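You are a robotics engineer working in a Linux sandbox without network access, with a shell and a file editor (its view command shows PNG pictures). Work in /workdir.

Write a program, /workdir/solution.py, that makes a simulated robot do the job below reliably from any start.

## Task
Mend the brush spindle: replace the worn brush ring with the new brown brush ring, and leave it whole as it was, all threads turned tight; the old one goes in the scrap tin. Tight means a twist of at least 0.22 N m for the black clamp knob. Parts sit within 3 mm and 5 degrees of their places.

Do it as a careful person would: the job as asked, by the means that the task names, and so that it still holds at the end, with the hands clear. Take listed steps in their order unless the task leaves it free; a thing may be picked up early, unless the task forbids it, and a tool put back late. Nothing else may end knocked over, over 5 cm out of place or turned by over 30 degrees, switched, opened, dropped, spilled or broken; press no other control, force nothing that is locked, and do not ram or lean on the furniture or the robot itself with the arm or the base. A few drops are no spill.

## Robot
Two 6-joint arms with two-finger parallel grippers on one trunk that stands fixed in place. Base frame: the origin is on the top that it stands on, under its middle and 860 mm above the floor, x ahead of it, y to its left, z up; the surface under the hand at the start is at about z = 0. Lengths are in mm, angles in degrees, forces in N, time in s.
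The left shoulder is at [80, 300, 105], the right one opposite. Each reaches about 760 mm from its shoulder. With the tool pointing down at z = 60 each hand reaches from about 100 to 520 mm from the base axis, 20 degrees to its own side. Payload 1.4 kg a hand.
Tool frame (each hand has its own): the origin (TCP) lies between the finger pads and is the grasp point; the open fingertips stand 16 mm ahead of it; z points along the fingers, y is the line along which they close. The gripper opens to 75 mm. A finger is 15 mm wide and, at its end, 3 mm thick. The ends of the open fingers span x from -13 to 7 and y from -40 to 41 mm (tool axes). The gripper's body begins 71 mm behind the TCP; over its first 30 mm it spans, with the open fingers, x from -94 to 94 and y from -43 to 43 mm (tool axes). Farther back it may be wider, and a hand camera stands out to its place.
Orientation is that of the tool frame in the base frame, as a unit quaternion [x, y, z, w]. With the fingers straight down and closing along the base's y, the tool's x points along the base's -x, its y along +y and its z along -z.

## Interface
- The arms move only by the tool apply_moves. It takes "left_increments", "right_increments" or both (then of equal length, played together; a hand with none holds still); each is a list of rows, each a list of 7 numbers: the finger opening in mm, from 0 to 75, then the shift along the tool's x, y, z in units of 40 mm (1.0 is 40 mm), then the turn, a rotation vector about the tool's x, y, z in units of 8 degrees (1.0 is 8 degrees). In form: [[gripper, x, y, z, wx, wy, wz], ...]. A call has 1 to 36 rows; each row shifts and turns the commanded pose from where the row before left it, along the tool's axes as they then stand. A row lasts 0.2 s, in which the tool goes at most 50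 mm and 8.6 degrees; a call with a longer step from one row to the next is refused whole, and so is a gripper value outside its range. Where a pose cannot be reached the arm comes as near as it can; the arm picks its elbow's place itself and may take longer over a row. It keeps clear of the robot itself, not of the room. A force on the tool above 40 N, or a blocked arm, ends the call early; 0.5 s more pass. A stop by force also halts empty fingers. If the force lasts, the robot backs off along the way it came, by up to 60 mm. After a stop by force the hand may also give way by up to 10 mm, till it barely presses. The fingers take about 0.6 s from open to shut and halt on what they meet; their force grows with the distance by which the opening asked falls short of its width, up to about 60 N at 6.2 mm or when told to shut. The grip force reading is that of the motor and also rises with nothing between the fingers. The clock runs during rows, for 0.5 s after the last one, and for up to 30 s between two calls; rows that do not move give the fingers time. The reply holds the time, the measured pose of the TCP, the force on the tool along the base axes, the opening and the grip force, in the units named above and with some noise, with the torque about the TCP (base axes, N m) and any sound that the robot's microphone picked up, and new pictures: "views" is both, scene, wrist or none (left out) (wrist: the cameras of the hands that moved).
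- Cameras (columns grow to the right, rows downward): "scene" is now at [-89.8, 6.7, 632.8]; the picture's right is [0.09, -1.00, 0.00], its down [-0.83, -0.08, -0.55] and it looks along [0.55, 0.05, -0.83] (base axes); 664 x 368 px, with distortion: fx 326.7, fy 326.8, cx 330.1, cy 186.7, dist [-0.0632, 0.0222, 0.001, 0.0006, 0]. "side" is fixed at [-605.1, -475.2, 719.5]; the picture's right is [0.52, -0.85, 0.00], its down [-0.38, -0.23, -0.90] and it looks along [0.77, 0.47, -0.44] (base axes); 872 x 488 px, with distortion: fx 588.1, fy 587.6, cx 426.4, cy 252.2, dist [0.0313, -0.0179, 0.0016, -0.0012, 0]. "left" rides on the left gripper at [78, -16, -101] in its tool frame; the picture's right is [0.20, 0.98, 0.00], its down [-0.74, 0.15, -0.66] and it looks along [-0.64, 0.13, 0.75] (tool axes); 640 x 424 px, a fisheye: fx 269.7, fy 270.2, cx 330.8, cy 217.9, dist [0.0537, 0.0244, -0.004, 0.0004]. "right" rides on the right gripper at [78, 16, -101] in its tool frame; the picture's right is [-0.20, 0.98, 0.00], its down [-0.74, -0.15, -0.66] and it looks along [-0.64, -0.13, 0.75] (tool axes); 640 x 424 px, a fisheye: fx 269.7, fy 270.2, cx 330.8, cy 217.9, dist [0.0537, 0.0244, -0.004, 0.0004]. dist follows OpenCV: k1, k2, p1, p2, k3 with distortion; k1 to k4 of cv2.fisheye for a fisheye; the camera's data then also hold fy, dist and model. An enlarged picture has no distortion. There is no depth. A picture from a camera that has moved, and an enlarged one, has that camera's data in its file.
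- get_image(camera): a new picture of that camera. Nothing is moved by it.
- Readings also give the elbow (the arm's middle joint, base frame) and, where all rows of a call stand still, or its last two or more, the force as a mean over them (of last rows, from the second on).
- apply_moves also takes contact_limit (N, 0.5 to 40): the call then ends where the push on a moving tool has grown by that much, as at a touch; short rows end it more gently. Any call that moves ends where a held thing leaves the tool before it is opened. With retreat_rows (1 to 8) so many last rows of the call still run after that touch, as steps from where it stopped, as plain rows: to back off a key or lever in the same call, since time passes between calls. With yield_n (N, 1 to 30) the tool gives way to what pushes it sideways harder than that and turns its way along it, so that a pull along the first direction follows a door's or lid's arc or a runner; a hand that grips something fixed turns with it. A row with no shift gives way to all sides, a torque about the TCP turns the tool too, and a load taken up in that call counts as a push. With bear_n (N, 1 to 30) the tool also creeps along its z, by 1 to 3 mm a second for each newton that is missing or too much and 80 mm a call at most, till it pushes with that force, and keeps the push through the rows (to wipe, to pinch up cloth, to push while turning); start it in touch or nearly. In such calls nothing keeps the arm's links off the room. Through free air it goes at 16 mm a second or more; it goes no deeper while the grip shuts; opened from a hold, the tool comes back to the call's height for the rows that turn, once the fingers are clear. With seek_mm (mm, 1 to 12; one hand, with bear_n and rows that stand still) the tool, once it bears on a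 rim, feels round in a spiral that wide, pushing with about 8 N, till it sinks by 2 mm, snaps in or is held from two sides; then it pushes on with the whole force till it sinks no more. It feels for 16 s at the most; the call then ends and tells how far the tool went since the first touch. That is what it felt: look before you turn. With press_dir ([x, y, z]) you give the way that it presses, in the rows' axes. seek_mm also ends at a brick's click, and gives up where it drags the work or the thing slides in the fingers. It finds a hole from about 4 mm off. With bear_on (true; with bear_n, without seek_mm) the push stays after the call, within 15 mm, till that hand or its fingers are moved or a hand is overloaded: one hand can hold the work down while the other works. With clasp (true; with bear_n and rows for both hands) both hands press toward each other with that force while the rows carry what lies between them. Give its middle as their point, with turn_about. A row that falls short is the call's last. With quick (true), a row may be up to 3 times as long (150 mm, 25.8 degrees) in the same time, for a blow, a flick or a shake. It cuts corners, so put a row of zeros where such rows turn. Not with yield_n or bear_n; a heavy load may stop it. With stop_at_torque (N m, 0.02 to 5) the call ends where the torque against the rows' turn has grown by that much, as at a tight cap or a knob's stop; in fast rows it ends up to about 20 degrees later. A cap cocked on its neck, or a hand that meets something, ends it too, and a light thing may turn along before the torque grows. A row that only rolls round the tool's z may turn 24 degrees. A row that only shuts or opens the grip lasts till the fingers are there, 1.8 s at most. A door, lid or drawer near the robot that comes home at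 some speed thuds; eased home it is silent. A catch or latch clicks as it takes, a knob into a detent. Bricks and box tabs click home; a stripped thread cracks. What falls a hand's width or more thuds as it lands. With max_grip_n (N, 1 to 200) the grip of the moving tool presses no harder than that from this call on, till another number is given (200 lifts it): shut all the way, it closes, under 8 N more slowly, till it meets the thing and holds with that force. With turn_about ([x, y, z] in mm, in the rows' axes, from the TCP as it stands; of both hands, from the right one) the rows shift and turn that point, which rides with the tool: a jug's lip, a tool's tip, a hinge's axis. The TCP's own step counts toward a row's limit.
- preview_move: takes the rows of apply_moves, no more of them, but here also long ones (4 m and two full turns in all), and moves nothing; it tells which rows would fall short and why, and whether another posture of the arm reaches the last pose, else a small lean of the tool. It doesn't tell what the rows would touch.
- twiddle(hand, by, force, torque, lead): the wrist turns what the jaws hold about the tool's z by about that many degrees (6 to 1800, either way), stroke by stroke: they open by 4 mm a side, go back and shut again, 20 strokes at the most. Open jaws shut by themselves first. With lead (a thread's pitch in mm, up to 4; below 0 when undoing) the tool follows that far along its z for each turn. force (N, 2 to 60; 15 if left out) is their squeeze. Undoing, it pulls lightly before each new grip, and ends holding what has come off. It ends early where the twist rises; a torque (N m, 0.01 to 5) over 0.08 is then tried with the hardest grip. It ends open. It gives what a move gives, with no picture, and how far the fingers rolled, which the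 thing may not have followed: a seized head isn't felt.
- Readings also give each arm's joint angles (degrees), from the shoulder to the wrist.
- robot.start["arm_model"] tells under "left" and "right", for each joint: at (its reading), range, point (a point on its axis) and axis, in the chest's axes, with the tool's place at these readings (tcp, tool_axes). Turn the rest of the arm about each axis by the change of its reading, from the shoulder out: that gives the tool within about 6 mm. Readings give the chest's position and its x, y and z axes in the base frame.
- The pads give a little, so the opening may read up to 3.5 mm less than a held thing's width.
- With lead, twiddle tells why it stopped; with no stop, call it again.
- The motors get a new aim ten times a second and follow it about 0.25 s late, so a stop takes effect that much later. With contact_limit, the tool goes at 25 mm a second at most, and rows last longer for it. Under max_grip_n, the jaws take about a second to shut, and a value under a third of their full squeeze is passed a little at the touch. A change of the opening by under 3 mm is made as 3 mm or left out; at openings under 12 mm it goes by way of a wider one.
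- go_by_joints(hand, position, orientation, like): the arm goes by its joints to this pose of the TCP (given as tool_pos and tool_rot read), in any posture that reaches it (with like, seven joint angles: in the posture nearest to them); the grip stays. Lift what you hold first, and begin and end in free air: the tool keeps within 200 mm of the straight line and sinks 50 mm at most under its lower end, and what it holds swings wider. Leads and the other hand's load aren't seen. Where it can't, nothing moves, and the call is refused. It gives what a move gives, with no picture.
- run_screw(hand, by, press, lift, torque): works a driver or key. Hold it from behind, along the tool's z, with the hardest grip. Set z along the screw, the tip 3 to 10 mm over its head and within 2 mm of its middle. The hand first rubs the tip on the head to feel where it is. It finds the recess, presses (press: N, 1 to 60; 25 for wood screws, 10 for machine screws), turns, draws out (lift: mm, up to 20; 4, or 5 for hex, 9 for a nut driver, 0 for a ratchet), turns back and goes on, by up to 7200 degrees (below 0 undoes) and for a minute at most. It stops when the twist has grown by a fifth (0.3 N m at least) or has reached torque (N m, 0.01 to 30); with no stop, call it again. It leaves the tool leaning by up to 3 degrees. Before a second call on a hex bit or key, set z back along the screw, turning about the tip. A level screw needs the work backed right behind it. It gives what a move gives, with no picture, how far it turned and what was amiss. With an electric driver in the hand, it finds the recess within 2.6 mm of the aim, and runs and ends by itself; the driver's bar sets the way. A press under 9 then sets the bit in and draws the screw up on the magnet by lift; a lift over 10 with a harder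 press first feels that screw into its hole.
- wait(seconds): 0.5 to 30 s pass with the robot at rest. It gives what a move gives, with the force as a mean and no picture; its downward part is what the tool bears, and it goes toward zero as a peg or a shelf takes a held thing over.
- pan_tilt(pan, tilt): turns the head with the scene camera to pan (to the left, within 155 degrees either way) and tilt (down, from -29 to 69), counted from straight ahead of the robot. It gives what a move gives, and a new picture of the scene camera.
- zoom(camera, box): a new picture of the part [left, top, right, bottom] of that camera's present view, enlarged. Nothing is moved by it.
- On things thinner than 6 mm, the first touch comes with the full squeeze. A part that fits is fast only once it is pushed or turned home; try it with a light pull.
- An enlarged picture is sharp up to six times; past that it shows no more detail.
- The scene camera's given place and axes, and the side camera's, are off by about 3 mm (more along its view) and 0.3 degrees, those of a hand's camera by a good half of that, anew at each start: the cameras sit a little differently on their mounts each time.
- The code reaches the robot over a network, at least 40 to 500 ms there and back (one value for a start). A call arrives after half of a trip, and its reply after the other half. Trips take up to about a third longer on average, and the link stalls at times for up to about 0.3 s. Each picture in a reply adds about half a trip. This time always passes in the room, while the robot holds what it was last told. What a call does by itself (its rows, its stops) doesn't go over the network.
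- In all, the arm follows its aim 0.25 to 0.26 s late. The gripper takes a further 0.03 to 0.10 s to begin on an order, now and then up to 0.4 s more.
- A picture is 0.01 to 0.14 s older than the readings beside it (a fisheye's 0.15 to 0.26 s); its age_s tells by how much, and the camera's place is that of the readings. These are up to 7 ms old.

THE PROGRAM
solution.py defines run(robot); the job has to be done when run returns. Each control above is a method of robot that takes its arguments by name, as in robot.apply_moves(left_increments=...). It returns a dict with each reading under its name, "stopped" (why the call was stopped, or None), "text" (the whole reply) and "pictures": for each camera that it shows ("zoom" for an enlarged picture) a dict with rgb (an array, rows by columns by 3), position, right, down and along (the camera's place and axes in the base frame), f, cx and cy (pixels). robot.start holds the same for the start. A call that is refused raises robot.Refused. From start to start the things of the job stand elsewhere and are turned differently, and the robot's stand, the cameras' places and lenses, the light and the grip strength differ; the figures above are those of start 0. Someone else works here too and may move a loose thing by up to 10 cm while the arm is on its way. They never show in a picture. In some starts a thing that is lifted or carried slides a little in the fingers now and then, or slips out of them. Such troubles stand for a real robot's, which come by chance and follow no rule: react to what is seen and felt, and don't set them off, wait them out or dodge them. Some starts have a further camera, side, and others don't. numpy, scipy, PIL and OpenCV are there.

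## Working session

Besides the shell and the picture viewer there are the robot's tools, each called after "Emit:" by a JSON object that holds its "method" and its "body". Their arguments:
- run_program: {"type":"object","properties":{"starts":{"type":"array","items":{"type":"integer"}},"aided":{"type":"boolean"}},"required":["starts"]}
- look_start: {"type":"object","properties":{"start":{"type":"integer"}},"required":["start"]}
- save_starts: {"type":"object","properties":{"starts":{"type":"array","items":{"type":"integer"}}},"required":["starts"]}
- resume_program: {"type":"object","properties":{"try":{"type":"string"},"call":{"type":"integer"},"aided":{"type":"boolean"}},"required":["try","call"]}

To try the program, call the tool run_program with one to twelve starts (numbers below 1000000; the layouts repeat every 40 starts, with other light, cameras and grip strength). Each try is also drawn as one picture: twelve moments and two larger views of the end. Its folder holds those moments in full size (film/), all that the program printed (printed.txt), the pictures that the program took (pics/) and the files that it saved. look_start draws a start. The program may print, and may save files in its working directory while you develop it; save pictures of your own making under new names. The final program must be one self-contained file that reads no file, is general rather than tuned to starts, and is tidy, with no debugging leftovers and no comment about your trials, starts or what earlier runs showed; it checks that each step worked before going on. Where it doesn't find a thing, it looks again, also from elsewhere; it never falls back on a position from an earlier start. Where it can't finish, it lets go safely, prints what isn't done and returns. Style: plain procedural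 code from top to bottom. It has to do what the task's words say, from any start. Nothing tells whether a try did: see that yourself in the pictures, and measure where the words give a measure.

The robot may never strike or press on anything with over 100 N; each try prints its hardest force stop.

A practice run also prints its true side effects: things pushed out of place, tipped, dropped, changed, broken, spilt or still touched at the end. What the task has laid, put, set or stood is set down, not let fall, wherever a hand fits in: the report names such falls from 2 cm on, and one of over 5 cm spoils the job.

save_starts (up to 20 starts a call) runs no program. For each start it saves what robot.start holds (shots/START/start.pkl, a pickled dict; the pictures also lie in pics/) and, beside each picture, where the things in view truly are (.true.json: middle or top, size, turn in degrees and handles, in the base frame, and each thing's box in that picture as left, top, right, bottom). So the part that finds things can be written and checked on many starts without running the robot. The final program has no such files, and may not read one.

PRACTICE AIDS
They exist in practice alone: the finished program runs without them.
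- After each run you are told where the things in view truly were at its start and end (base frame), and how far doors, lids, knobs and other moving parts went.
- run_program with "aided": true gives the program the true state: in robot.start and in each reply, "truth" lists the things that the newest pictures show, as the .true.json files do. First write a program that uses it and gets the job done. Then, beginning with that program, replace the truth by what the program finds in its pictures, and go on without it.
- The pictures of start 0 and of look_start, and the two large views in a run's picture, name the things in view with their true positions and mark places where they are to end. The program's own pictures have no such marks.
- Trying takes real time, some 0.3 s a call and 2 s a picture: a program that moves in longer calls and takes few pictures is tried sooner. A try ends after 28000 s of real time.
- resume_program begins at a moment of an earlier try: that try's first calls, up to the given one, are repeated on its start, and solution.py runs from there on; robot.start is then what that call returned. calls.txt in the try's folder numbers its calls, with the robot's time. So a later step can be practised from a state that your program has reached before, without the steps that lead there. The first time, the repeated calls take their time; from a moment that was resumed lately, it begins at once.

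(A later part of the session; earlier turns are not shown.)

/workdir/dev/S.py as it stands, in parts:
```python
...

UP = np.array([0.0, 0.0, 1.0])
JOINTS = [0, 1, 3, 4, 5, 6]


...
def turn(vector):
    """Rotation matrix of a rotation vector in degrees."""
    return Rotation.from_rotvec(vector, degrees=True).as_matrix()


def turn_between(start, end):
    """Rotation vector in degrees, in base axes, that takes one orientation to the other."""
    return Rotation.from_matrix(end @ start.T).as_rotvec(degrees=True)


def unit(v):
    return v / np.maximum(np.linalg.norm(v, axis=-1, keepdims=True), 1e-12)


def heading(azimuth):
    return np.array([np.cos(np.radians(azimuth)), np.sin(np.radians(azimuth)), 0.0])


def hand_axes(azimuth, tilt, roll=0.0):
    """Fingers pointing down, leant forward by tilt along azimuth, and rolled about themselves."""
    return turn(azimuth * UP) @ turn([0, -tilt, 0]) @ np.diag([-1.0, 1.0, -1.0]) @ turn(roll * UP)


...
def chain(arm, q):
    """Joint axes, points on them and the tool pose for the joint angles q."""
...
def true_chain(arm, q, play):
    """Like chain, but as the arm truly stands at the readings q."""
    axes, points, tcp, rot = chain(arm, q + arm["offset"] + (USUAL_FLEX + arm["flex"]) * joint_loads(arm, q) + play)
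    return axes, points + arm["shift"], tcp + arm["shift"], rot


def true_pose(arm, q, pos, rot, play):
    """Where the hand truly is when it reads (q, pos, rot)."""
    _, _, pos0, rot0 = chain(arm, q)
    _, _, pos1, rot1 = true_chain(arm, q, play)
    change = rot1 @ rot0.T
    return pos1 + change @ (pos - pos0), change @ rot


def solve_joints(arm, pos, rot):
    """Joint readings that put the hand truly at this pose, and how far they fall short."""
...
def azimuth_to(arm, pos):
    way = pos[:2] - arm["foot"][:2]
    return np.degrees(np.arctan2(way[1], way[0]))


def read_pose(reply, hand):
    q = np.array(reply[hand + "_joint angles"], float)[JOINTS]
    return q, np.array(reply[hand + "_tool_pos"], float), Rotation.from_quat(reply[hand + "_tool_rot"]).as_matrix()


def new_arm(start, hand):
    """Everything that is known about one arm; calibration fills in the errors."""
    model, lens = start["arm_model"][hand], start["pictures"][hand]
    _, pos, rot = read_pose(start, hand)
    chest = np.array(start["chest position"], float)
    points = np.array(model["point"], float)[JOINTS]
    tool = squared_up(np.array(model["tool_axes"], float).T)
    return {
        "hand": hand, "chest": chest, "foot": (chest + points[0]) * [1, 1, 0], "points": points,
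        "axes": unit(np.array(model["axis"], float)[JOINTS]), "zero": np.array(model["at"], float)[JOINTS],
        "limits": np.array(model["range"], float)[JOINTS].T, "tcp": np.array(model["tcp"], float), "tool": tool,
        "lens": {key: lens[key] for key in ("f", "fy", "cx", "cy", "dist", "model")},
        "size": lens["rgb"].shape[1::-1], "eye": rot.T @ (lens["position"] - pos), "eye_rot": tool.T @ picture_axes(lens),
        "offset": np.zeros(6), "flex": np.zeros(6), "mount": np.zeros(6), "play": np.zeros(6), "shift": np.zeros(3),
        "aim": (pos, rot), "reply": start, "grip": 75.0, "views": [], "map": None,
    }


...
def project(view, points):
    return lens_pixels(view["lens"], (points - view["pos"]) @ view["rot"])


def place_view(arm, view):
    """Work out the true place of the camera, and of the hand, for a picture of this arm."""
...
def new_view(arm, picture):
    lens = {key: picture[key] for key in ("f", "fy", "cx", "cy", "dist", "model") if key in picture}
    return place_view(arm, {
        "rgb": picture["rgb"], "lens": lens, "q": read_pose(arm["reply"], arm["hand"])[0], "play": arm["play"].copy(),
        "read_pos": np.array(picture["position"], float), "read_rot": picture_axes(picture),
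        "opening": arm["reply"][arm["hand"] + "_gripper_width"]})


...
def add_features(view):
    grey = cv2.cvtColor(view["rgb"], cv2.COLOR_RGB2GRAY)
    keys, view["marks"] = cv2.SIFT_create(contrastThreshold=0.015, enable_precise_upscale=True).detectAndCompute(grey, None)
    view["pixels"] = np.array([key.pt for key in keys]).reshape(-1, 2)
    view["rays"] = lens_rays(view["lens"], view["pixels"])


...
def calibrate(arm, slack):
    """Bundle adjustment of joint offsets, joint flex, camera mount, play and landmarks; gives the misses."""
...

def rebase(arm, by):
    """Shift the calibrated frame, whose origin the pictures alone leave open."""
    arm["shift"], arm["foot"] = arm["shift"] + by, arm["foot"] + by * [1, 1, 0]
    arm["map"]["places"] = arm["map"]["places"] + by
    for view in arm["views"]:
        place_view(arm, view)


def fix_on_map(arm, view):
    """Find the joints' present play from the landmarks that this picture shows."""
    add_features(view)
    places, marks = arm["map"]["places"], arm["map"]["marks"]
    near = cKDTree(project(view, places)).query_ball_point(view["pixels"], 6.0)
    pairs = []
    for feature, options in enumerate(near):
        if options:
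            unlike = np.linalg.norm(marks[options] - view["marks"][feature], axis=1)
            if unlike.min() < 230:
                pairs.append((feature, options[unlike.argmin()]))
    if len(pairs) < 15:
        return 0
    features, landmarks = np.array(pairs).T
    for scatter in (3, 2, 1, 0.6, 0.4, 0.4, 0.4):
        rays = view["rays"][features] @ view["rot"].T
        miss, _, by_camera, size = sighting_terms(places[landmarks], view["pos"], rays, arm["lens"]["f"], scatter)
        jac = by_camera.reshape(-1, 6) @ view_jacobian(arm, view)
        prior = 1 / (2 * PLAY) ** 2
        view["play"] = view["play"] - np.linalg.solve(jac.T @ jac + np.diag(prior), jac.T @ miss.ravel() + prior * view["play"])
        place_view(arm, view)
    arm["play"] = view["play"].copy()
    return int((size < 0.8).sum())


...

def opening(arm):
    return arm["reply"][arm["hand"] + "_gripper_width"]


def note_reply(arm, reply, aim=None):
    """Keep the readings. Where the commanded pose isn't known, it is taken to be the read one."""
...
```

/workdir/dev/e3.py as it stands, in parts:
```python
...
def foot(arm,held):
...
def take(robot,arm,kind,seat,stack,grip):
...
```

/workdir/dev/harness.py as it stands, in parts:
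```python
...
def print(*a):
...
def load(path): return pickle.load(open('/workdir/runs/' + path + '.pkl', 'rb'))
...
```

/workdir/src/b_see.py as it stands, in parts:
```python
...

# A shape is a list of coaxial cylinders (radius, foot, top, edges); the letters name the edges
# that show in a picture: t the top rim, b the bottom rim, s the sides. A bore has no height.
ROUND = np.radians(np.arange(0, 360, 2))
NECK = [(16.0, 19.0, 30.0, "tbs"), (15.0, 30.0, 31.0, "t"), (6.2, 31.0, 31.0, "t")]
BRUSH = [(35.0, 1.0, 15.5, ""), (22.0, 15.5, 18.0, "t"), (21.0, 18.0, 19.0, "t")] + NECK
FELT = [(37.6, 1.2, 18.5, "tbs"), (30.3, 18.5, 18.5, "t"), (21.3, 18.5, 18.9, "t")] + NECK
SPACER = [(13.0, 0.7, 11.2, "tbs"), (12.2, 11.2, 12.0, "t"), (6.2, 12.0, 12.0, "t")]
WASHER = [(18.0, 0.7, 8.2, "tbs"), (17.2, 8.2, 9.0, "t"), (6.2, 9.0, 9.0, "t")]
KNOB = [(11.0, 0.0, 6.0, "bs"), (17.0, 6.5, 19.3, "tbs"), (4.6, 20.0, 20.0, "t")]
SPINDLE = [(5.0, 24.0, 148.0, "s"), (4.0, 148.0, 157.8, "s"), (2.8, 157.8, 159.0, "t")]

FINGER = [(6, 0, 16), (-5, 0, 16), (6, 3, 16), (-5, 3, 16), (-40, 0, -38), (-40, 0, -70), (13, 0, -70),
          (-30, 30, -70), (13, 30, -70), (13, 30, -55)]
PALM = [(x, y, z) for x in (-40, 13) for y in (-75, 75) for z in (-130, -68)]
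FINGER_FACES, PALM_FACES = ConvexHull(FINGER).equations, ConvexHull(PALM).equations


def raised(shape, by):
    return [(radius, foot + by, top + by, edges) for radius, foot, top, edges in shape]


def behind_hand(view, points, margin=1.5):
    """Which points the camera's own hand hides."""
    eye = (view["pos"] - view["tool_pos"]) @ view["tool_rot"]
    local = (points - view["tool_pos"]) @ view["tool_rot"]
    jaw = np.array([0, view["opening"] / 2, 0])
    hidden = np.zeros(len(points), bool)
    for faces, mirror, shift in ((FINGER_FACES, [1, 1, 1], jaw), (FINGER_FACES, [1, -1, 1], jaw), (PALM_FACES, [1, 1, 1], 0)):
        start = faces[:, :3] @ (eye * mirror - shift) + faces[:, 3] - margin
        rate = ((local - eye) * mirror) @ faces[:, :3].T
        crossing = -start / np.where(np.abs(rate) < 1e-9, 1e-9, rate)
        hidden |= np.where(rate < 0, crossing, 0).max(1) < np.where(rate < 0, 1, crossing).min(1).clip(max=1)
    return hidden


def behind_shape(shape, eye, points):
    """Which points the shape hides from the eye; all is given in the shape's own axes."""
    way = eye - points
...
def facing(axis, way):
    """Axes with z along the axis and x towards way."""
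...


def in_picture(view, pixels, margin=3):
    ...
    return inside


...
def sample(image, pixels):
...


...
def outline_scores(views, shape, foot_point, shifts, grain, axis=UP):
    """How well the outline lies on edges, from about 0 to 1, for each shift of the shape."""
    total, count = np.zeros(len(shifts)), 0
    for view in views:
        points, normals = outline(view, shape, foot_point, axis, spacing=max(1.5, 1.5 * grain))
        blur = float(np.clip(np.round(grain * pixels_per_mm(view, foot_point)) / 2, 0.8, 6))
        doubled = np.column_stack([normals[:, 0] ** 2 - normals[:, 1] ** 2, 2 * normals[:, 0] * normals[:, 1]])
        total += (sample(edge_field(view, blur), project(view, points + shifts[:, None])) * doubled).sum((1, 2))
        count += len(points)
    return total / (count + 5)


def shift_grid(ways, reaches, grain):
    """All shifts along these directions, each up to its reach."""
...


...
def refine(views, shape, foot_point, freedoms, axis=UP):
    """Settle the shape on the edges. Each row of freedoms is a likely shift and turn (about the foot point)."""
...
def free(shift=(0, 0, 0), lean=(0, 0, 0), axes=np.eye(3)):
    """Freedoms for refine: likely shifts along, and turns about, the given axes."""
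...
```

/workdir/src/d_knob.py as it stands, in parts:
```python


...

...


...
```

View /workdir/view/a.png

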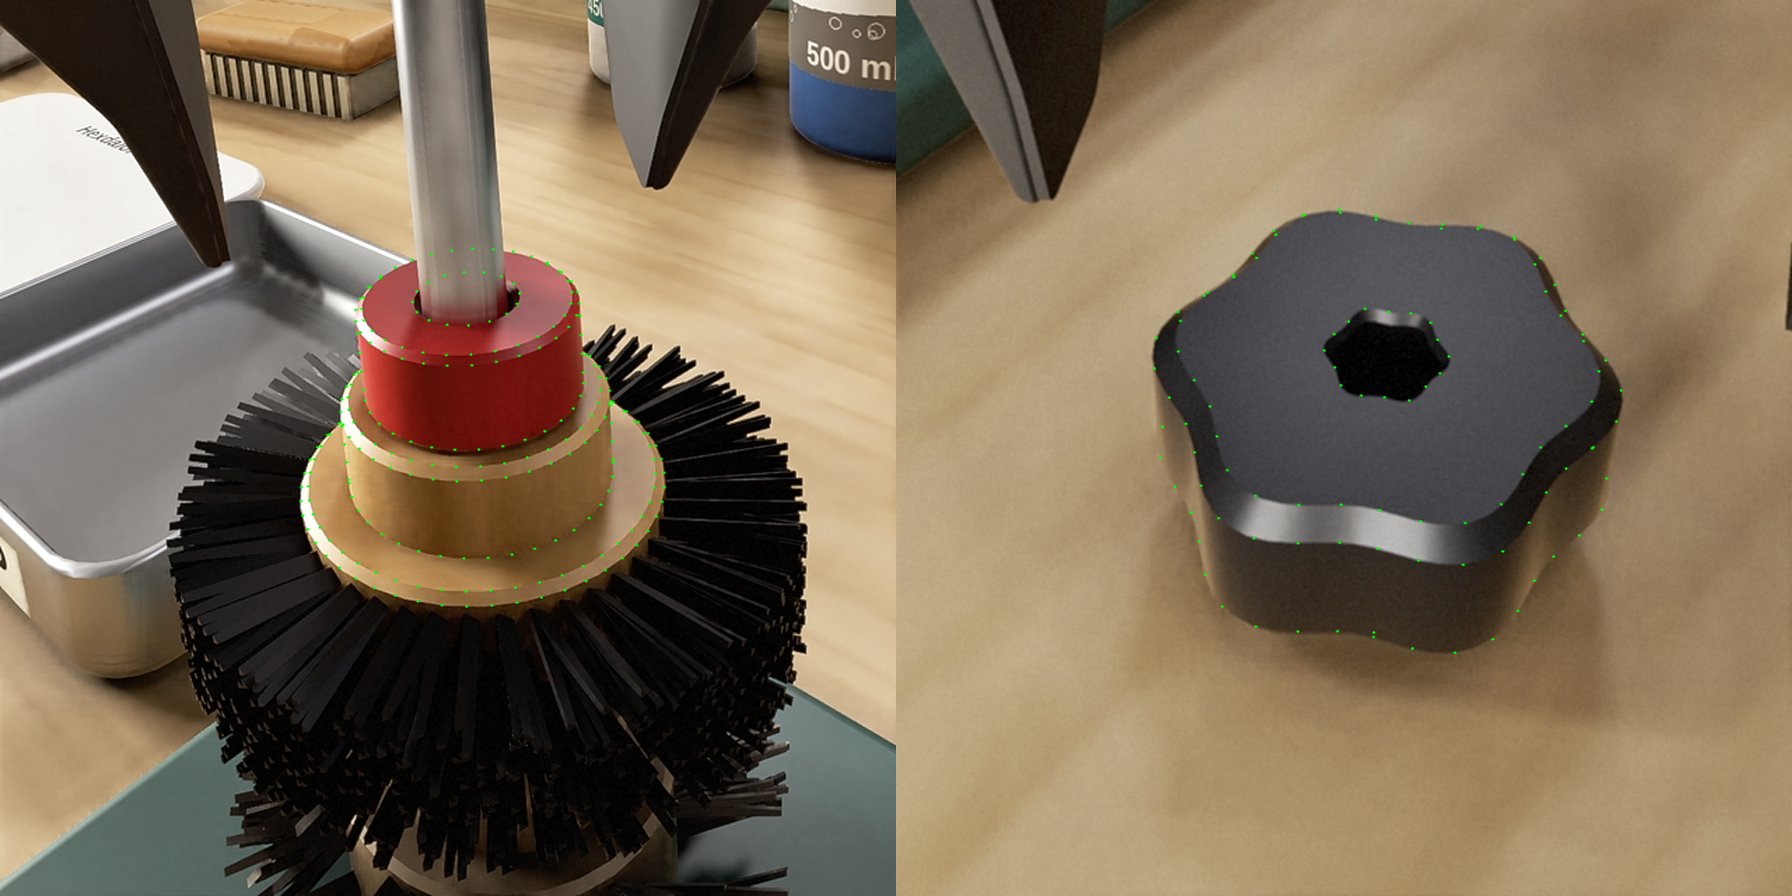

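```bash
cd /workdir && cp -r src /tmp/src_old && python3 - <<'E'
s=open('src/a_kin.py').read()
s=s.replace('''    return axes, points + arm["shift"], tcp + arm["shift"], rot
''','''    level, shift = arm["level"], arm["shift"]
    return axes @ level.T, points @ level.T + shift, level @ tcp + shift, level @ rot
''')
s=s.replace('''"play": np.zeros(6), "shift": np.zeros(3),
        "aim": (pos, rot), "reply": start, "grip": 75.0, "views": [], "map": None,''','''"play": np.zeros(6),
        "level": np.eye(3), "shift": np.zeros(3), "views": [], "map": None,
        "aim": (pos, rot), "reply": start, "grip": 75.0, "load": None,''')
a=s.index('def rebase'); b=s.index('def fix_on_map')
s=s[:a]+'''def rebase(arm, old, new, axis=UP):
    """Shift and level the calibrated frame, which the pictures alone leave open: old goes to new, axis goes up."""
    level = righting(axis)
    shift = new - level @ old
    arm["level"], arm["shift"] = level @ arm["level"], level @ arm["shift"] + shift
    arm["foot"] = (level @ arm["foot"] + shift) * FLAT
    arm["map"]["places"] = arm["map"]["places"] @ level.T + shift
    for view in arm["views"]:
        place_view(arm, view)


'''+s[b:]
s=s.replace('''def heading(azimuth):''','''def righting(axis):
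    """The smallest rotation that makes this axis point up."""
    return turn(np.degrees(np.arccos(np.clip(axis[2], -1, 1))) * unit(np.cross(axis, UP)))


def heading(azimuth):''')
s=s.replace('''UP = np.array([0.0, 0.0, 1.0])
''','''UP = np.array([0.0, 0.0, 1.0])
FLAT = np.array([1.0, 1.0, 0.0])
''').replace('(chest + points[0]) * [1, 1, 0]','(chest + points[0]) * FLAT')
s=s.replace('''        "opening": arm["reply"][arm["hand"] + "_gripper_width"]})''','''        "opening": opening(arm), "load": arm["load"] and (arm["load"]["shapes"][0], *arm["load"]["in_hand"])})''')
s=s.replace('''def new_arm(start, hand):''','''def opening(arm):
    return arm["reply"][arm["hand"] + "_gripper_width"]


def new_arm(start, hand):''')
open('src/a_kin.py','w').write(s)

s=open('src/b_see.py').read()
a=s.index('# A shape is a list'); b=s.index('FINGER = [')
s=s[:a]+'''# A shape is a list of coaxial cylinders (radius, foot, top, edges); the letters name the edges
# that show in a picture: t the top rim, b the bottom rim, s the sides. A bore has no height.
# A rim that isn't round has one radius for each angle in ROUND, and its thing one shape for each way it may face.
ROUND = np.radians(np.arange(0, 360, 2))
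NECK = [(16.0, 20.0, 30.0, "tbs"), (15.0, 30.0, 31.0, "t"), (6.2, 31.0, 31.0, "t")]
BRUSH = [(35.0, 1.0, 15.5, ""), (22.0, 15.5, 19.0, "t"), (21.0, 19.0, 20.0, "t")] + NECK
FELT = [(37.6, 1.5, 19.0, "tbs"), (30.3, 19.0, 19.0, "t"), (21.0, 19.0, 20.0, "t")] + NECK
SPACER = [(13.0, 0.7, 11.2, "tbs"), (12.2, 11.2, 12.0, "t"), (6.2, 12.0, 12.0, "t")]
WASHER = [(18.0, 0.7, 8.2, "tbs"), (17.2, 8.2, 9.0, "t"), (6.2, 9.0, 9.0, "t")]
SPINDLE = [(5.0, 24.0, 148.0, "s"), (4.0, 148.0, 157.8, "s"), (2.8, 157.8, 159.0, "t")]
KNOBS = [[(11.0, 0.0, 6.0, "bs"), (17.6 * star, 6.7, 17.9, "tb"), (15.8 * star, 17.9, 20.0, "t"), (4.6 * star, 20.0, 20.0, "t")]
         for star in 1 + 0.07 * np.cos(6 * (ROUND - np.radians(np.arange(0, 60, 5))[:, None]))]
TINS = [[(62.0 * (np.cos(angles) ** 12 + np.sin(angles) ** 12) ** (-1 / 12), 1.0, 28.0, "tb")]
        for angles in ROUND - np.radians(np.arange(0, 90, 6))[:, None]]

'''+s[b:]
s=s.replace('''def behind_hand(view, points, margin=1.5):
    """Which points the camera's own hand hides."""''','''def behind_hand(view, points, margin=1.5):
    """Which points the camera's own hand hides, with what it holds."""''')
s=s.replace('''.min(1).clip(max=1)
    return hidden''','''.min(1).clip(max=1)
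    if view["load"]:
        shape, foot_point, axis = view["load"]
        axes = facing(axis, eye)
        hidden |= behind_shape(shape, (eye - foot_point) @ axes, (local - foot_point) @ axes)
    return hidden''')
s+='''

def best_fit(views, shapes, poses, shifts, grain):
    """Score, shape, foot point and axis of the best among these shapes, poses and shifts."""
    fits = []
    for shape in shapes:
        for foot_point, axis in poses:
            scores = outline_scores(views, shape, foot_point, shifts, grain, axis)
            fits.append((scores.max(), shape, foot_point + shifts[scores.argmax()], axis))
    return max(fits, key=lambda fit: fit[0])


def likely_places(views, shapes, centre, radius, heights, grain):
    """Foot points within radius of centre at which the shape may stand, the best first."""
    tiles = [centre * FLAT + shift for shift in shift_grid(np.eye(3)[:2], (radius, radius), 60) if np.linalg.norm(shift) <= radius]
    shifts, fits = shift_grid(np.eye(3)[:2], (32, 32), grain), []
    for tile in tiles:
        seen_in = [view for view in views if in_picture(view, project(view, tile), -20)]
        if seen_in and BENCH_LOW[0] < tile[0] < BENCH_HIGH[0] and BENCH_LOW[1] < tile[1] < BENCH_HIGH[1]:
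            fits.append(best_fit(seen_in, shapes, [(tile + height * UP, UP) for height in heights], shifts, grain))
    places = []
    for score, _, place, _ in sorted(fits, key=lambda fit: -fit[0]):
        if all(np.linalg.norm(place - other) > 20 for other in places):
            places.append(place)
            DEBUG("    likely", place, score) if len(places) < 4 else 0
    return places
'''
s=s.replace('''def raised(shape, by):''','''BENCH_LOW, BENCH_HIGH = np.array([60.0, -420.0]), np.array([560.0, 480.0])


def raised(shape, by):''').replace('''.equations


BENCH_LOW''','''.equations
BENCH_LOW''')
s=s.replace("return total / (count + 5)","return total / (count + 15)")
open('src/b_see.py','w').write(s)
E
rm src/d_knob.py
cat > src/c_move.py <<'E'


# ---------------------------------------------------------------- moving and looking

def hand_pose(arm):
    """True pose of the tool at the last reading."""
    q, pos, rot = read_pose(arm["reply"], arm["hand"])
    view = {"q": q, "play": arm["play"], "read_pos": pos + rot @ arm["eye"], "read_rot": rot @ arm["eye_rot"]}
    place_view(arm, view)
    return view["tool_pos"], view["tool_rot"]


def reading_for(arm, pos, rot):
    """The pose that the arm reads when its tool truly has this one."""
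    q, _ = solve_joints(arm, pos, rot)
    _, _, read_pos, read_rot = chain(arm, q)
    _, _, true_pos, true_rot = true_chain(arm, q, arm["play"])
    return read_pos + pos - true_pos, rot @ true_rot.T @ read_rot


def reachable(arm, pos, rot):
    return solve_joints(arm, pos, rot)[1] < 1.0


def play_rows(robot, arm, aims, step=30.0, still=1, **options):
    """Lead the commanded pose through these poses, in rows of at most `step` mm. A number among them is a new opening."""
    (pos, rot), rows = arm["aim"], []
    for aim in aims:
        if np.isscalar(aim):
            rows += [[aim, 0, 0, 0, 0, 0, 0]] * (0 if aim == arm["grip"] else 2)
            arm["grip"] = aim
            continue
        next_pos, next_rot = aim
        spin = rot.T @ turn_between(rot, next_rot)
        count = int(np.ceil(max(np.linalg.norm(next_pos - pos) / step, np.linalg.norm(spin) / 8.4, 1e-6)))
        for _ in range(count):
            rows.append([arm["grip"], *(rot.T @ (next_pos - pos) / count / 40), *(spin / count / 8)])
            rot = rot @ turn(spin / count)
        pos = next_pos
    rows = np.array(rows + [[arm["grip"], 0, 0, 0, 0, 0, 0]] * still, float).tolist()
    arm["aim"] = pos, rot
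    for first in range(0, len(rows), 36):
        arm["reply"] = robot.apply_moves(**{arm["hand"] + "_increments": rows[first:first + 36]}, **options)
        if arm["reply"]["stopped"]:
            DEBUG("  STOPPED", arm["reply"]["stopped"])
            arm["aim"] = read_pose(arm["reply"], arm["hand"])[1:]
            return False
    return True


def move(robot, arm, *poses, bound=False, **options):
    """Go through these true poses of the tool; gives the distance by which it misses the last one.

    A free hand starts from where it is read, which makes up for friction and sag. A hand that is
    bound by a contact starts from where it was sent, so that no force builds up.
    """
    if not bound:
        arm["aim"] = read_pose(arm["reply"], arm["hand"])[1:]
    play_rows(robot, arm, [pose if np.isscalar(pose) else reading_for(arm, *pose) for pose in poses], **options)
    return np.linalg.norm(poses[-1][0] - hand_pose(arm)[0])


def nudge(robot, arm, shift, **options):
    pos, rot = arm["aim"]
    return play_rows(robot, arm, [(pos + shift, rot)], still=0, **options)


def steer(robot, arm, *poses, within=0.8):
    """Home in on the last pose by way of the others; tells whether nothing held the hand back."""
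    for number, pose in enumerate(poses + 2 * poses[-1:], 1):
        miss = move(robot, arm, pose, step=6, still=0)
        if miss > 7 or (number >= len(poses) and miss < within):
            break
    DEBUG("    steer", number, pose[0] - hand_pose(arm)[0])
    return miss < 3


def set_grip(robot, arm, width):
    play_rows(robot, arm, [width])


def snapshot(robot, arm):
    """A new picture of the hand camera; it also tells the present play of the joints."""
    view = new_view(arm, robot.get_image(camera=arm["hand"])["pictures"][arm["hand"]])
    if arm["map"] is None:
        add_features(view)
    else:
        fix_on_map(arm, view)
    KEEP(view)
    return view


def close_up(robot, arm, shape, foot_point, margin):
    """An enlarged picture of the place of this shape, or the whole picture where that is out of view."""
    pos, rot = hand_pose(arm)
    whole = {"lens": arm["lens"], "pos": pos + rot @ arm["eye"], "rot": rot @ arm["eye_rot"]}
    ways = np.array([heading(azimuth) for azimuth in range(0, 360, 30)])
    rims = [(np.max(radius) + margin) * ways + height * UP for radius, foot, top, _ in shape for height in (foot, top)]
    pixels = project(whole, foot_point + np.vstack(rims))
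    low, high = np.clip([pixels.min(0), pixels.max(0)], 0, arm["size"]).astype(int).tolist()
    if min(high[0] - low[0], high[1] - low[1]) < 20:
        return snapshot(robot, arm)
    view = new_view(arm, robot.zoom(camera=arm["hand"], box=low + high)["pictures"]["zoom"])
    KEEP(view)
    return view


def inspect(robot, arm, shapes, guess, reach=9.0, depth=3.0):
    """Fit an upright thing near the guess in a close-up: its foot point, how well it fits, and the picture."""
    view = close_up(robot, arm, shapes[0], guess, reach)
    shifts = shift_grid(np.eye(3), (reach, reach, depth), 1.5)
    score, shape, place, _ = best_fit([view], shapes, [(guess, UP)], shifts, 1.5)
    place, _, support = refine([view], shape, place, free((2, 2, depth / 2)))
    DEBUG("    inspect", guess, "->", place, "score", score, "support", support)
    return place, support, view
E
cat > src/d_bench.py <<'E'


# ---------------------------------------------------------------- the parts

FIRST_SEAT, TIP, HIGH = 24.0, 159.0, 178.0
SURE = 0.3


def new_part(name, shapes, width, hold, tilt, hand):
    """The fingertips grip a part `hold` above its foot. The lower it sits, the more the hand must
    tilt to keep its body off the spindle's tip."""
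    part = {"name": name, "shapes": shapes, "width": width, "hold": hold, "tilt": tilt, "hand": hand, "place": None,
            "height": max(top for _, _, top, _ in shapes[0]), "radius": max(np.max(radius) for radius, *_ in shapes[0])}
    part["in_hand"] = plain_grip(part)
    return part


def plain_grip(part):
    """Foot point and axis of a newly gripped part, in the tool's axes."""
    rot, lean = hand_axes(0, part["tilt"]), np.radians(part["tilt"])
    return np.array([8.5 * np.sin(lean), 0, -part["hold"] - 15.5 * np.cos(lean) - 6 * np.sin(lean)]) @ rot, UP @ rot


def hand_for(arm, part, point, swing=0.0):
    """The pose of the hand that has the part upright with its foot at this point."""
    foot_point, axis = part["in_hand"]
    rot = hand_axes(azimuth_to(arm, point) + swing, part["tilt"])
    rot = righting(rot @ axis) @ rot
    return point - rot @ foot_point, rot


def load_point(arm):
    pos, rot = hand_pose(arm)
    return pos + rot @ arm["load"]["in_hand"][0]


def free_seat(bench):
    """The place of the next part on the spindle."""
    return bench["stand"] + (FIRST_SEAT + sum(part["height"] for part in bench["stack"])) * UP


def stack_shape(parts):
    shape, seat = list(SPINDLE), FIRST_SEAT
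    for part in parts:
        outer = [(np.mean(radius), foot, top, edges if np.isscalar(radius) else "") for radius, foot, top, edges in part["shapes"][0]]
        shape, seat = shape + raised(outer, seat), seat + part["height"]
    return shape


def right_colour(view, part, place):
    """Tell the three rings apart by their rims; the other parts differ in shape."""
    if "ring" not in part["name"]:
        return True
    near_side = np.array([heading(angle) for angle in range(-70, 71, 2)]) @ facing(UP, view["pos"] - place).T
    rim, neck = (sample(view["rgb"], project(view, place + radius * near_side + height * UP)).mean(0)
                 for radius, height in ((30, 15), (11, 31)))
    colour = "felt" if rim[1] > 0.65 * neck[1] else "brown" if rim[0] + 3 > 1.45 * (rim[1] + 3) else "black"
    DEBUG("    colour", rim, neck, colour)
    return colour in part["name"] or "worn" in part["name"]


# ---------------------------------------------------------------- finding things

# Reach from the arm's foot, swing towards the robot's middle, height, tilt, extra yaw and roll.
SURVEY = [(260, 5, 215, 25, 0, 0), (210, 30, 220, 22, 10, 25), (230, 60, 220, 22, -10, -25), (340, 68, 225, 25, -20, 10),
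          (370, 42, 225, 28, 15, -45), (340, 15, 220, 28, 25, 45), (280, 40, 240, 42, 0, 0), (300, 25, 215, 20, -15, -15)]
LOOKOUTS = [(220, 30, 220, 20, 0, 0), (220, 62, 220, 20, 0, 0), (220, 0, 220, 20, 0, 0), (350, 55, 225, 25, 0, 0), (350, 20, 225, 25, 0, 0)]
REST = (250, -5, 215, 25, 0, 0)


def polar_pose(arm, reach, swing, height, tilt, yaw, roll):
    inward = -np.sign(arm["foot"][1])
    return arm["foot"] + reach * heading(inward * swing) + height * UP, hand_axes(inward * (swing + yaw), tilt, inward * roll)


def look_pose(arm, target, back, height, tilt, swing=0.0):
    """A pose `back` mm short of the target, as seen from the arm's foot but swung round the target."""
    azimuth = azimuth_to(arm, target) + swing
    return (target - back * heading(azimuth)) * FLAT + height * UP, hand_axes(azimuth, tilt)


def look_from(robot, arm, pose):
    move(robot, arm, pose)
    return snapshot(robot, arm)


def search(robot, arm, name, shapes, centre, heights, accept=lambda view, place: True):
    """Look over the bench for a thing, from one place after another; gives its foot point."""
    poses = [look_pose(arm, centre, 60, 220, 24)] + [polar_pose(arm, *entry) for entry in LOOKOUTS]
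    for pose in poses:
        whole = look_from(robot, arm, pose)
        for guess in likely_places([whole], shapes[::2], centre, 400, heights, 3.0)[:4]:
            place, support, view = inspect(robot, arm, shapes, guess, depth=4.5)
            if support > SURE and accept(view, place):
                return place
    raise RuntimeError(f"the {name} isn't to be found")


def find_stand(robot, arm, bench):
    """Look down on the spindle, and search for it if it has been moved."""
    shapes = [stack_shape(bench["stack"])]
    for attempt in range(2):
        look_from(robot, arm, look_pose(arm, bench["stand"], 0 if arm["load"] else 40, 225, 27))
        place, support, _ = inspect(robot, arm, shapes, bench["stand"], depth=0.01)
        if support > SURE:
            bench["stand"] = place * FLAT
            return
        bench["stand"] = search(robot, arm, "spindle stand", shapes, bench["stand"], [0.0]) * FLAT


def survey(robot, arm, bench):
    """Calibrate the arm, find the stand, and set the arm's frame square to it."""
    for entry in SURVEY:
        arm["views"].append(look_from(robot, arm, polar_pose(arm, *entry)))
    for slack in (0.12, 0.02):
        calibrate(arm, slack)
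    q, pos, rot = read_pose(robot.start, arm["hand"])
    rebase(arm, true_pose(arm, q, pos, rot, np.zeros(6))[0], pos)
    shape = stack_shape(bench["stack"])
    for guess in likely_places(arm["views"], [shape], np.array([280.0, 0, 0]), 300, [-6.0, 0.0, 6.0], 4.0)[:3]:
        arm["views"].append(look_from(robot, arm, look_pose(arm, guess, 80, 215, 28)))
        stand, support, _ = inspect(robot, arm, [shape], guess, depth=6.0)
        if support > SURE / 2:
            break
    else:
        stand = search(robot, arm, "spindle stand", [shape], guess, [-6.0, 0.0, 6.0])
    close = []
    for back, height, tilt, swing in ((75, 190, 22, -30), (85, 120, 25, -15), (90, 100, 22, 20), (70, 160, 18, 35), (60, 205, 28, 0)):
        arm["views"].append(look_from(robot, arm, look_pose(arm, stand, back, height, tilt, swing)))
        close.append(close_up(robot, arm, shape, stand, 8))
    size = calibrate(arm, 0.008)
    for whole, view in zip(arm["views"][-len(close):], close):
        view["play"] = whole["play"]
        place_view(arm, view)
    leans = [(stand + 100 * (UP - axis), axis) for axis in unit(UP + shift_grid(np.eye(3)[:2], (0.015, 0.015), 0.015))]
    score, _, stand, axis = best_fit(close, [shape], leans, shift_grid(np.eye(3), (6, 6, 6), 1.5), 1.5)
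    for _ in range(2):
        stand, axis, support = refine(close, shape, stand, free((3, 3, 3), (1, 1, 0)), axis)
    DEBUG("survey", arm["hand"], stand, axis * 57.3, score, support, "offs", arm["offset"], arm["flex"], arm["mount"], len(size), np.median(size))
    if support < SURE:
        raise RuntimeError("the spindle isn't seen clearly")
    if bench["stand"] is None or np.linalg.norm(stand - bench["stand"]) > 25:
        bench["stand"] = stand * FLAT
    rebase(arm, stand, bench["stand"], axis)
    arm["views"] = []


# ---------------------------------------------------------------- room on the bench

# Balls (x, y, z, radius) that stand for the fingers, the gripper's body and the camera, in the tool's axes.
HAND_BALLS = np.array([(0, y, 8, 7) for y in (-30, 30)] + [(-12, y, -30, 18) for y in (-36, 0, 36)]
                      + [(x, y, -75, 22) for x in (-5, -40, -75) for y in (-40, 0, 40)]
                      + [(x, y, z, 12) for x, z in ((78, -92), (93, -108)) for y in (-30, 0, 30)], float)
CELL = 2.5


def obstacles(bench, but):
    """What is known to stand about, as upright cylinders (x, y, radius, top)."""
    found = [(0, 0, 70, 700), (60, 300, 55, 120), (60, -300, 55, 120), (*bench["stand"][:2], 40, 170), (*bench["stand"][:2], 85, 14)]
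    found += [(*part["place"][:2], part["radius"] + 3, part["place"][2] + part["height"]) for part in bench["loose"] if part is not but]
    return np.array(found, float)


def room_for_hand(pose, things):
    """The smallest gap between the hand in this pose and the things."""
    balls = pose[0] + HAND_BALLS[:, :3] @ pose[1].T
    beside = np.linalg.norm(balls[:, None, :2] - things[:, :2], axis=2) - things[:, 2]
    return (np.maximum(beside, balls[:, None, 2] - things[:, 3]) - HAND_BALLS[:, 3:]).min()


def best_swing(arm, bench, part, place):
    """From which side the hand has room to grip the part at this place."""
    things = obstacles(bench, part)
    if np.linalg.norm((place - bench["stand"]) * FLAT) < 10:
        things = np.delete(things, 3, 0)

    def merit(swing):
        poses = [hand_for(arm, part, point, swing) for point in (place, place * FLAT + HIGH * UP)]
        return min(room_for_hand(poses[0], things), 8) - 0.05 * abs(swing) - 100 * sum(not reachable(arm, *pose) for pose in poses)

    return max((0, -15, 15, -30, 30, -45, 45), key=merit)


def unevenness(view, points, radius):
    """For each point of a grid on the bench, the strongest edge that the picture shows within radius of it."""
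    pixels = project(view, points)
    seen = in_picture(view, pixels) & ~behind_hand(view, points.reshape(-1, 3), 4).reshape(points.shape[:2])
    image = cv2.GaussianBlur(np.log(sample(view["rgb"], pixels) + np.float32(20)), (0, 0), 0.8)
    edges = np.hypot(*np.gradient(image, axis=(0, 1))).max(2)
    disc = cv2.getStructuringElement(cv2.MORPH_ELLIPSE, (2 * int(radius / CELL) + 1,) * 2)
    return cv2.dilate(np.float32(np.where(seen, edges, 1)), disc)


def free_spots(view, arm, bench, part):
    """Flat, empty places within easy reach at which the part can be set down, the best first."""
    points = np.stack(np.meshgrid(np.arange(60, 520, CELL), np.arange(-380, 300, CELL), [2.0], indexing="ij"), -1)[:, :, 0]
    cost = 1000 * np.maximum(unevenness(view, points, part["radius"] / 2 + 28), 0.05)[::4, ::4].ravel()
    points, things = points[::4, ::4].reshape(-1, 3), obstacles(bench, part)
    reach = np.linalg.norm(points - arm["foot"], axis=1)
    cost += 0.05 * np.abs(reach - 300) + 0.02 * np.linalg.norm(points - bench["stand"], axis=1) + 1000 * ((reach < 215) | (reach > 450))
    kept_free = np.array(bench["lanes"] + things[:, :3].tolist())
    cost += 1000 * (np.linalg.norm(points[:, None, :2] - kept_free[:, :2], axis=2) < kept_free[:, 2] + part["radius"] + 8).any(1)
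    spots = []
    for index in np.argsort(cost)[:400]:
        spot = points[index]
        if all(np.linalg.norm(spot - other) > 50 for other in spots) and room_for_hand(hand_for(arm, part, spot), things) > 5:
            spots.append(spot)
            DEBUG("    spot", spot, cost[index]) if len(spots) < 3 else 0
    return spots[:3]
E
cat > src/e_job.py <<'E'


# ---------------------------------------------------------------- picking up and setting down

TRIES = 4
GUARD = 15.0


def holding(arm):
    return arm["load"] is not None and -6 < opening(arm) - arm["load"]["width"] < 3


def rise(robot, arm):
    """Go straight up until the fingers and what they hold are above the spindle."""
    pos, rot = hand_pose(arm)
    lowest = load_point(arm)[2] if arm["load"] else pos[2] - 17
    if lowest < HIGH - 4:
        high = pos + (HIGH - lowest) * UP, rot
        if move(robot, arm, high, bound=True, step=15) > 5:
            move(robot, arm, high, step=15)


def let_go(robot, arm):
    part, arm["load"] = arm["load"], None
    set_grip(robot, arm, part["width"] + 20)
    part["in_hand"] = plain_grip(part)


def check_load(robot, arm):
    """See how the part lies in the fingers now; tells whether it is still there."""
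    if not holding(arm):
        return False
    part, (pos, rot) = arm["load"], hand_pose(arm)
    foot_point, axis = pos + rot @ part["in_hand"][0], rot @ part["in_hand"][1]
    view = close_up(robot, arm, part["shapes"][0], foot_point, 9)
    view["load"], axes = None, facing(axis, rot[:, 0])
    pivot = foot_point + (part["hold"] + 4) * axis
    leans = [turn(angle * rot[:, 1]) for angle in range(-18, 19, 6)]
    poses = [(pivot + lean @ (foot_point - pivot), lean @ axis) for lean in leans]
    score, shape, point, direction = best_fit([view], part["shapes"], poses, shift_grid(axes.T, (7.5, 1.5, 7.5), 1.5), 1.5)
    for _ in range(2):
        point, direction, support = refine([view], shape, point, free((2, 1, 2), (1, 3, 0), axes), direction)
    DEBUG("    load", (point - foot_point) @ axes, "lean", np.degrees(np.cross(axis, direction)) @ axes, "score", score, "support", support, "w", opening(arm))
    if support > SURE:
        part["in_hand"] = (point - pos) @ rot, direction @ rot
    return True


def above(part):
    """The lift at which the open fingers are clear of the part and of its neighbours on the bench."""
    return max(part["height"] + 12 - part["hold"], 42 - part["hold"]) * UP


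def see_part(robot, arm, part, guess):
    """The place of the part if it is near the guess, or None."""
    place, support, view = inspect(robot, arm, part["shapes"], guess)
    return place if support > SURE and right_colour(view, part, place) else None


def grasp(robot, arm, bench, part, guess):
    """Come down on the part at about this place and grip it; tells whether that worked."""
    swing = best_swing(arm, bench, part, guess)
    DEBUG("  grasp", part["name"], guess, swing)
    move(robot, arm, part["width"] + 20, hand_for(arm, part, guess * FLAT + (HIGH - part["hold"]) * UP, swing))
    near = hand_for(arm, part, guess + above(part), swing)
    if near[0][2] < hand_pose(arm)[0][2] and move(robot, arm, near, step=12, contact_limit=GUARD) > 10:
        return False
    snapshot(robot, arm)
    place = see_part(robot, arm, part, guess)
    if place is None or not steer(robot, arm, *[hand_for(arm, part, place + lift * UP, swing) for lift in (10, 4, 0)]):
        return False
    arm["load"], part["swing"] = part, swing
    set_grip(robot, arm, 0)
    if not check_load(robot, arm):
        let_go(robot, arm)
    return arm["load"] is not None


def touch_down(robot, arm, lowest, give):
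    """Lower the load in short steps until it has fallen `give` mm behind or is at the height `lowest`; gives its height."""
    start = height = load_point(arm)[2]
    sent = 0.0
    while height > lowest and sent - (start - height) < give and holding(arm) and nudge(robot, arm, -3 * UP):
        sent, height = sent + 3, load_point(arm)[2]
    behind = sent - (start - height)
    DEBUG("    touch", load_point(arm), "behind", behind, "F", arm["reply"][arm["hand"] + "_contact_force"])
    return height, behind


def release(robot, arm, behind):
    """Ease the push, open the fingers, and see from a little higher where the part has come to stand."""
    part, place = arm["load"], load_point(arm)
    nudge(robot, arm, max(behind - 1.5, 0) * UP)
    let_go(robot, arm)
    pos, rot = hand_pose(arm)
    move(robot, arm, (pos + above(part), rot), step=12)
    snapshot(robot, arm)
    return see_part(robot, arm, part, place)


def set_down(robot, arm, bench, spots):
    """Stand the load on the first of these spots that proves free; gives its place, or None if it is lost."""
    part = arm["load"]
    for spot in spots:
        swing = best_swing(arm, bench, part, spot)
        DEBUG("  set down", part["name"], spot, swing)
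        move(robot, arm, hand_for(arm, part, spot * FLAT + HIGH * UP, swing))
        clear = holding(arm) and move(robot, arm, hand_for(arm, part, spot * FLAT + 55 * UP, swing), step=20) < 10
        if not check_load(robot, arm):
            return None
        if clear and move(robot, arm, hand_for(arm, part, spot * FLAT + 13 * UP, swing), step=8, contact_limit=GUARD) < 7:
            height, behind = touch_down(robot, arm, -5, 3)
            if holding(arm) and height < 8:
                return release(robot, arm, behind)
        if not holding(arm):
            return None
        rise(robot, arm)
    raise RuntimeError(f"there is no room to set the {part['name']} down")


def clear_hand(robot, arm):
    """Open fingers that have lost their load, and go up."""
    if arm["load"] and not holding(arm):
        DEBUG("  LOST", arm["load"]["name"])
        let_go(robot, arm)
    rise(robot, arm)


def locate(robot, arm, bench, part):
    """Find a part that isn't where it was thought to be: on the spindle, or anywhere on the bench."""
    for group in ("stack", "loose"):
        bench[group] = [other for other in bench[group] if other is not part]
    last_seen = part["place"]
    look_from(robot, arm, look_pose(arm, bench["stand"], 40, 225, 27))
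    part["place"] = see_part(robot, arm, part, free_seat(bench))
    if part["place"] is not None:
        bench["stack"].append(part)
        return

    def accept(view, place):
        taken = any(np.linalg.norm(place - other["place"]) < 8 for other in bench["loose"] if other["shapes"][0] is part["shapes"][0])
        return right_colour(view, part, place) and not (taken and "spacer" in part["name"])

    part["place"] = search(robot, arm, part["name"], part["shapes"], last_seen, [2.0], accept)
    bench["loose"].append(part)


def on_spindle(bench, part):
    return any(other is part for other in bench["stack"])


def pick_up(robot, arm, bench, part):
    """Take the part from the spindle or the bench and lift it high; tells whether it is in the hand."""
    if on_spindle(bench, part):
        find_stand(robot, arm, bench)
        part["place"] = free_seat(bench) - part["height"] * UP
    if not grasp(robot, arm, bench, part, part["place"]):
        return False
    if on_spindle(bench, part):
        bench["stack"].pop()
        return draw_off(robot, arm, bench)
    bench["loose"] = [other for other in bench["loose"] if other is not part]
    rise(robot, arm)
    return holding(arm)


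def draw_off(robot, arm, bench):
    """Slide the gripped part up and off the spindle."""
    pos, rot = hand_pose(arm)
    high = pos + (HIGH - load_point(arm)[2]) * UP, rot
    miss = move(robot, arm, high, bound=True, step=6, contact_limit=GUARD)
    DEBUG("    drawn", miss, "F", arm["reply"][arm["hand"] + "_contact_force"])
    if miss > 8 and holding(arm) and load_point(arm)[2] < TIP + 3:
        release(robot, arm, touch_down(robot, arm, free_seat(bench)[2] - 3, 4)[1])
    return holding(arm)


# ---------------------------------------------------------------- onto the spindle

PROBES = [np.zeros(3)] * 2 + [1.8 * heading(azimuth) for azimuth in (0, 180, 90, 270)] + [3 * heading(azimuth) for azimuth in (45, 225, 135, 315)]


def hover(robot, arm, bench, swing, offset):
    """Bring the load's bore right over the spindle's tip; tells whether the load is still held."""
    part = arm["load"]
    move(robot, arm, hand_for(arm, part, bench["stand"] + HIGH * UP, swing), step=15)
    snapshot(robot, arm)
    if not check_load(robot, arm):
        return False
    view = close_up(robot, arm, stack_shape(bench["stack"]), bench["stand"], 6)
    across = facing(UP, view["pos"] - bench["stand"])
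    shape = stack_shape(bench["stack"])
    _, _, stand, _ = best_fit([view], [shape], [(bench["stand"], UP)], shift_grid(across.T[1:2], [3], 0.5), 1.0)
    stand, _, support = refine([view], shape, stand, free((0.1, 2, 0), axes=across))
    DEBUG("    hover", (stand - bench["stand"]) @ across, support)
    if support > SURE:
        bench["stand"] = stand
    steer(robot, arm, *[hand_for(arm, part, bench["stand"] + offset + (TIP + lift) * UP, swing) for lift in (12, 7, 3)], within=0.6)
    return holding(arm)


def slide_on(robot, arm, bench):
    """Lower the load over the spindle down to its seat and leave it there; gives its place, or None."""
    part = arm["load"]
    for number, offset in enumerate(PROBES):
        if number % 3 == 0:
            find_stand(robot, arm, bench)
        swing, seat = best_swing(arm, bench, part, free_seat(bench)), free_seat(bench)[2]
        if not hover(robot, arm, bench, swing, offset):
            return None
        height, behind = touch_down(robot, arm, 143, 7)
        if height <= 143:
            if height > seat + 9:
                nudge(robot, arm, (seat + 7 - height) * UP, step=6, contact_limit=GUARD)
            height, behind = touch_down(robot, arm, seat - 6, 4)
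        if not holding(arm):
            return None
        if height < seat + 2.5:
            return release(robot, arm, behind)
        if not draw_off(robot, arm, bench):
            return None
    raise RuntimeError(f"the {part['name']} doesn't go on the spindle")


def put_on(robot, arm, bench, part):
    for _ in range(TRIES):
        place = slide_on(robot, arm, bench) if pick_up(robot, arm, bench, part) else None
        clear_hand(robot, arm)
        if place is not None:
            bench["stack"].append(part)
        else:
            locate(robot, arm, bench, part)
        if on_spindle(bench, part):
            return
    raise RuntimeError(f"the {part['name']} can't be put on the spindle")


def find_spots(robot, arm, bench, part):
    spots = []
    for entry in LOOKOUTS[1 if arm["hand"] == "left" else 0:]:
        spots += free_spots(look_from(robot, arm, polar_pose(arm, *entry)), arm, bench, part)
        if spots:
            return spots
    raise RuntimeError(f"there is no room for the {part['name']}")


def put_aside(robot, arm, bench, part, take=pick_up):
    for _ in range(TRIES):
        spots = find_spots(robot, arm, bench, part)
        place = set_down(robot, arm, bench, spots) if take(robot, arm, bench, part) else None
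        clear_hand(robot, arm)
        if place is not None:
            part["place"] = place
            bench["loose"].append(part)
            return
        locate(robot, arm, bench, part)
    raise RuntimeError(f"the {part['name']} can't be taken off")


def find_tin(robot, arm, bench):
    """Look for the tin where it was last seen, then from elsewhere."""
    centre, radius = (bench["stand"], 300) if bench["tin"] is None else (bench["tin"], 130)
    poses = [polar_pose(arm, *entry) for entry in LOOKOUTS]
    for pose in poses if bench["tin"] is None else [look_pose(arm, centre, 30, 225, 22)] + poses:
        whole = look_from(robot, arm, pose)
        for guess in likely_places([whole], TINS, centre, radius, [0.0], 4.0)[:2]:
            score, _, place, _ = best_fit([whole], TINS, [(guess, UP)], shift_grid(np.eye(3)[:2], (6, 6), 1.5), 2.0)
            DEBUG("    tin", place, score)
            if score > 0.4 and np.linalg.norm(place - bench["stand"]) > 100:
                bench["tin"] = place
                return place
    raise RuntimeError("the scrap tin isn't to be found")


def scrap(robot, arm, bench, part):
    for _ in range(TRIES):
        find_tin(robot, arm, bench)
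        if not on_spindle(bench, part) and np.linalg.norm(part["place"] - bench["tin"]) < 30:
            return
        place = set_down(robot, arm, bench, [find_tin(robot, arm, bench)]) if pick_up(robot, arm, bench, part) else None
        clear_hand(robot, arm)
        if place is not None:
            part["place"] = place
            bench["loose"].append(part)
        else:
            locate(robot, arm, bench, part)
    raise RuntimeError(f"the {part['name']} can't be put in the tin")
E
cat > dev/dbg.py <<'E'


def DEBUG(*a): print(*a)
def KEEP(view): pass
E
cat > dev/build.sh <<'E'
#!/bin/bash
# builds dev/S.py (library for offline tests) and solution.py (library + optional extra files)
cd /workdir; cat src/*.py dev/dbg.py > dev/S.py; cat dev/S.py "$@" > solution.py; python3 -m py_compile solution.py
E
dev/build.sh
cat > dev/t_find.py <<'E'
import sys,pickle,time; sys.path[:0]=['dev']
import S, draw
from S import *
np.set_printoptions(precision=2,suppress=True,linewidth=200)
S.DEBUG=lambda *a: print(*[round(float(x),2) if isinstance(x,(float,np.floating)) else x for x in a])
arms=pickle.load(open('runs/009_start11/arms.pkl','rb'))
old=pickle.load(open('dev/cal005.pkl','rb'))
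parts=[new_part(n,s,32,22,30,'x') for n,s in (('worn ring',[BRUSH]),('s',[SPACER]),('black ring',[BRUSH]),('s',[SPACER]),('felt ring',[FELT]),('w',[WASHER]),('k',KNOBS))]
shape=stack_shape(parts)
for h,a in list(arms.items())+[(k,v[0]) for k,v in old.items()]:
    V=a['views'][:8]
    for v in V: v['load']=None; v.setdefault('opening',75)
    print(h); t=time.time(); likely_places(V,[shape],np.array([280.,0,0]),300,[-6.,0,6],4.0); print(time.time()-t)
    if 'left' in h:
        for v in V[:2]:
            t=time.time(); likely_places([v],TINS,np.array([295.,75,0]),300,[0.],4.0); print('tin',time.time()-t)
    else:
        for v in V[:2]:
            t=time.time(); p=likely_places([v],[BRUSH],np.array([295.,-100,0]),400,[2.],3.0); print('ring',time.time()-t); right_colour(v,parts[2],p[0])
E
python3 dev/t_find.py
```

```text
left
    likely [296.  76.   0.] 0.56
    likely [248. 220.   6.] 0.28
    likely [224. 136.   6.] 0.23
6.944480657577515
    likely [327. 227.   0.] 0.61
    likely [303.  15.   0.] 0.45
    likely [335. -33.   0.] 0.41
tin 0.7235510349273682
    likely [339. 227.   0.] 0.66
    likely [263. 363.   0.] 0.42
    likely [287.  75.   0.] 0.41
tin 1.1099767684936523
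right
    likely [296.  72.   0.] 0.52
    likely [ 216. -192.   -6.] 0.36
    likely [ 212. -208.    6.] 0.3
6.397921800613403
    likely [325.   8.   2.] 0.32
    likely [ 523. -283.    2.] 0.26
    likely [526. -43.   2.] 0.24
ring 0.09965682029724121
    colour [82.7  66.41 46.52] [54.25 68.96 64.18] felt
    likely [ 283. -181.    2.] 0.77
    likely [ 517. -277.    2.] 0.48
    likely [403. 263.   2.] 0.37
ring 0.2017364501953125
    colour [20.07  6.92  3.97] [201.03 161.82  99.06] brown
('runs/005_start0', 'left')
    likely [288.  80.   0.] 0.4
    likely [176. 260.  -6.] 0.23
    likely [ 304. -144.   -6.] 0.22
9.61411190032959
    likely [331. 227.   0.] 0.61
    likely [291.  79.   0.] 0.47
    likely [447. 231.   0.] 0.45
tin 1.0893425941467285
    likely [331. 227.   0.] 0.66
    likely [ 235. -117.    0.] 0.51
    likely [463. 159.   0.] 0.43
tin 1.064065933227539
('runs/005_start0', 'right')
    likely [284.  76.   0.] 0.41
    likely [164. -88.  -6.] 0.21
    likely [276. 244.   0.] 0.19
8.074849843978882
    likely [ 322. -190.    2.] 0.71
    likely [223. 272.   2.] 0.41
    likely [505. 179.   2.] 0.37
ring 0.12552928924560547
    colour [44.18 26.13 20.27] [204.69 168.65 107.97] brown
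    likely [ 319. -190.    2.] 0.72
    likely [556. 143.   2.] 0.35
    likely [274.  56.   2.] 0.34
ring 0.14827442169189453
    colour [38.31 15.87  8.82] [209.66 178.11 124.34] brown
('runs/005_start5', 'left')
    likely [288. 124.   0.] 0.41
    likely [ 260. -256.    0.] 0.26
    likely [240. -76.  -6.] 0.24
9.400787591934204
    likely [327. 275.   0.] 0.55
    likely [335. 295.   0.] 0.54
    likely [447. 283.   0.] 0.45
tin 1.1827166080474854
    likely [331. 271.   0.] 0.59
    likely [191. -81.   0.] 0.46
    likely [327. 407.   0.] 0.44
tin 1.1409330368041992
('runs/005_start5', 'right')
    likely [280. 124.   0.] 0.46
    likely [276. 300.  -6.] 0.21
    likely [132. -36.   6.] 0.2
7.669493913650513
    likely [484. 149.   2.] 0.38
    likely [265. 113.   2.] 0.35
    likely [493. 218.   2.] 0.32
ring 0.11725831031799316
    colour [142.54 125.31 101.27] [17.75 21.42 32.11] felt
    likely [ 268. -151.    2.] 0.71
    likely [271. 107.   2.] 0.35
    likely [442. 254.   2.] 0.33
ring 0.1360788345336914
    colour [37.01 14.69  7.25] [203.44 178.82 136.31] brown
```

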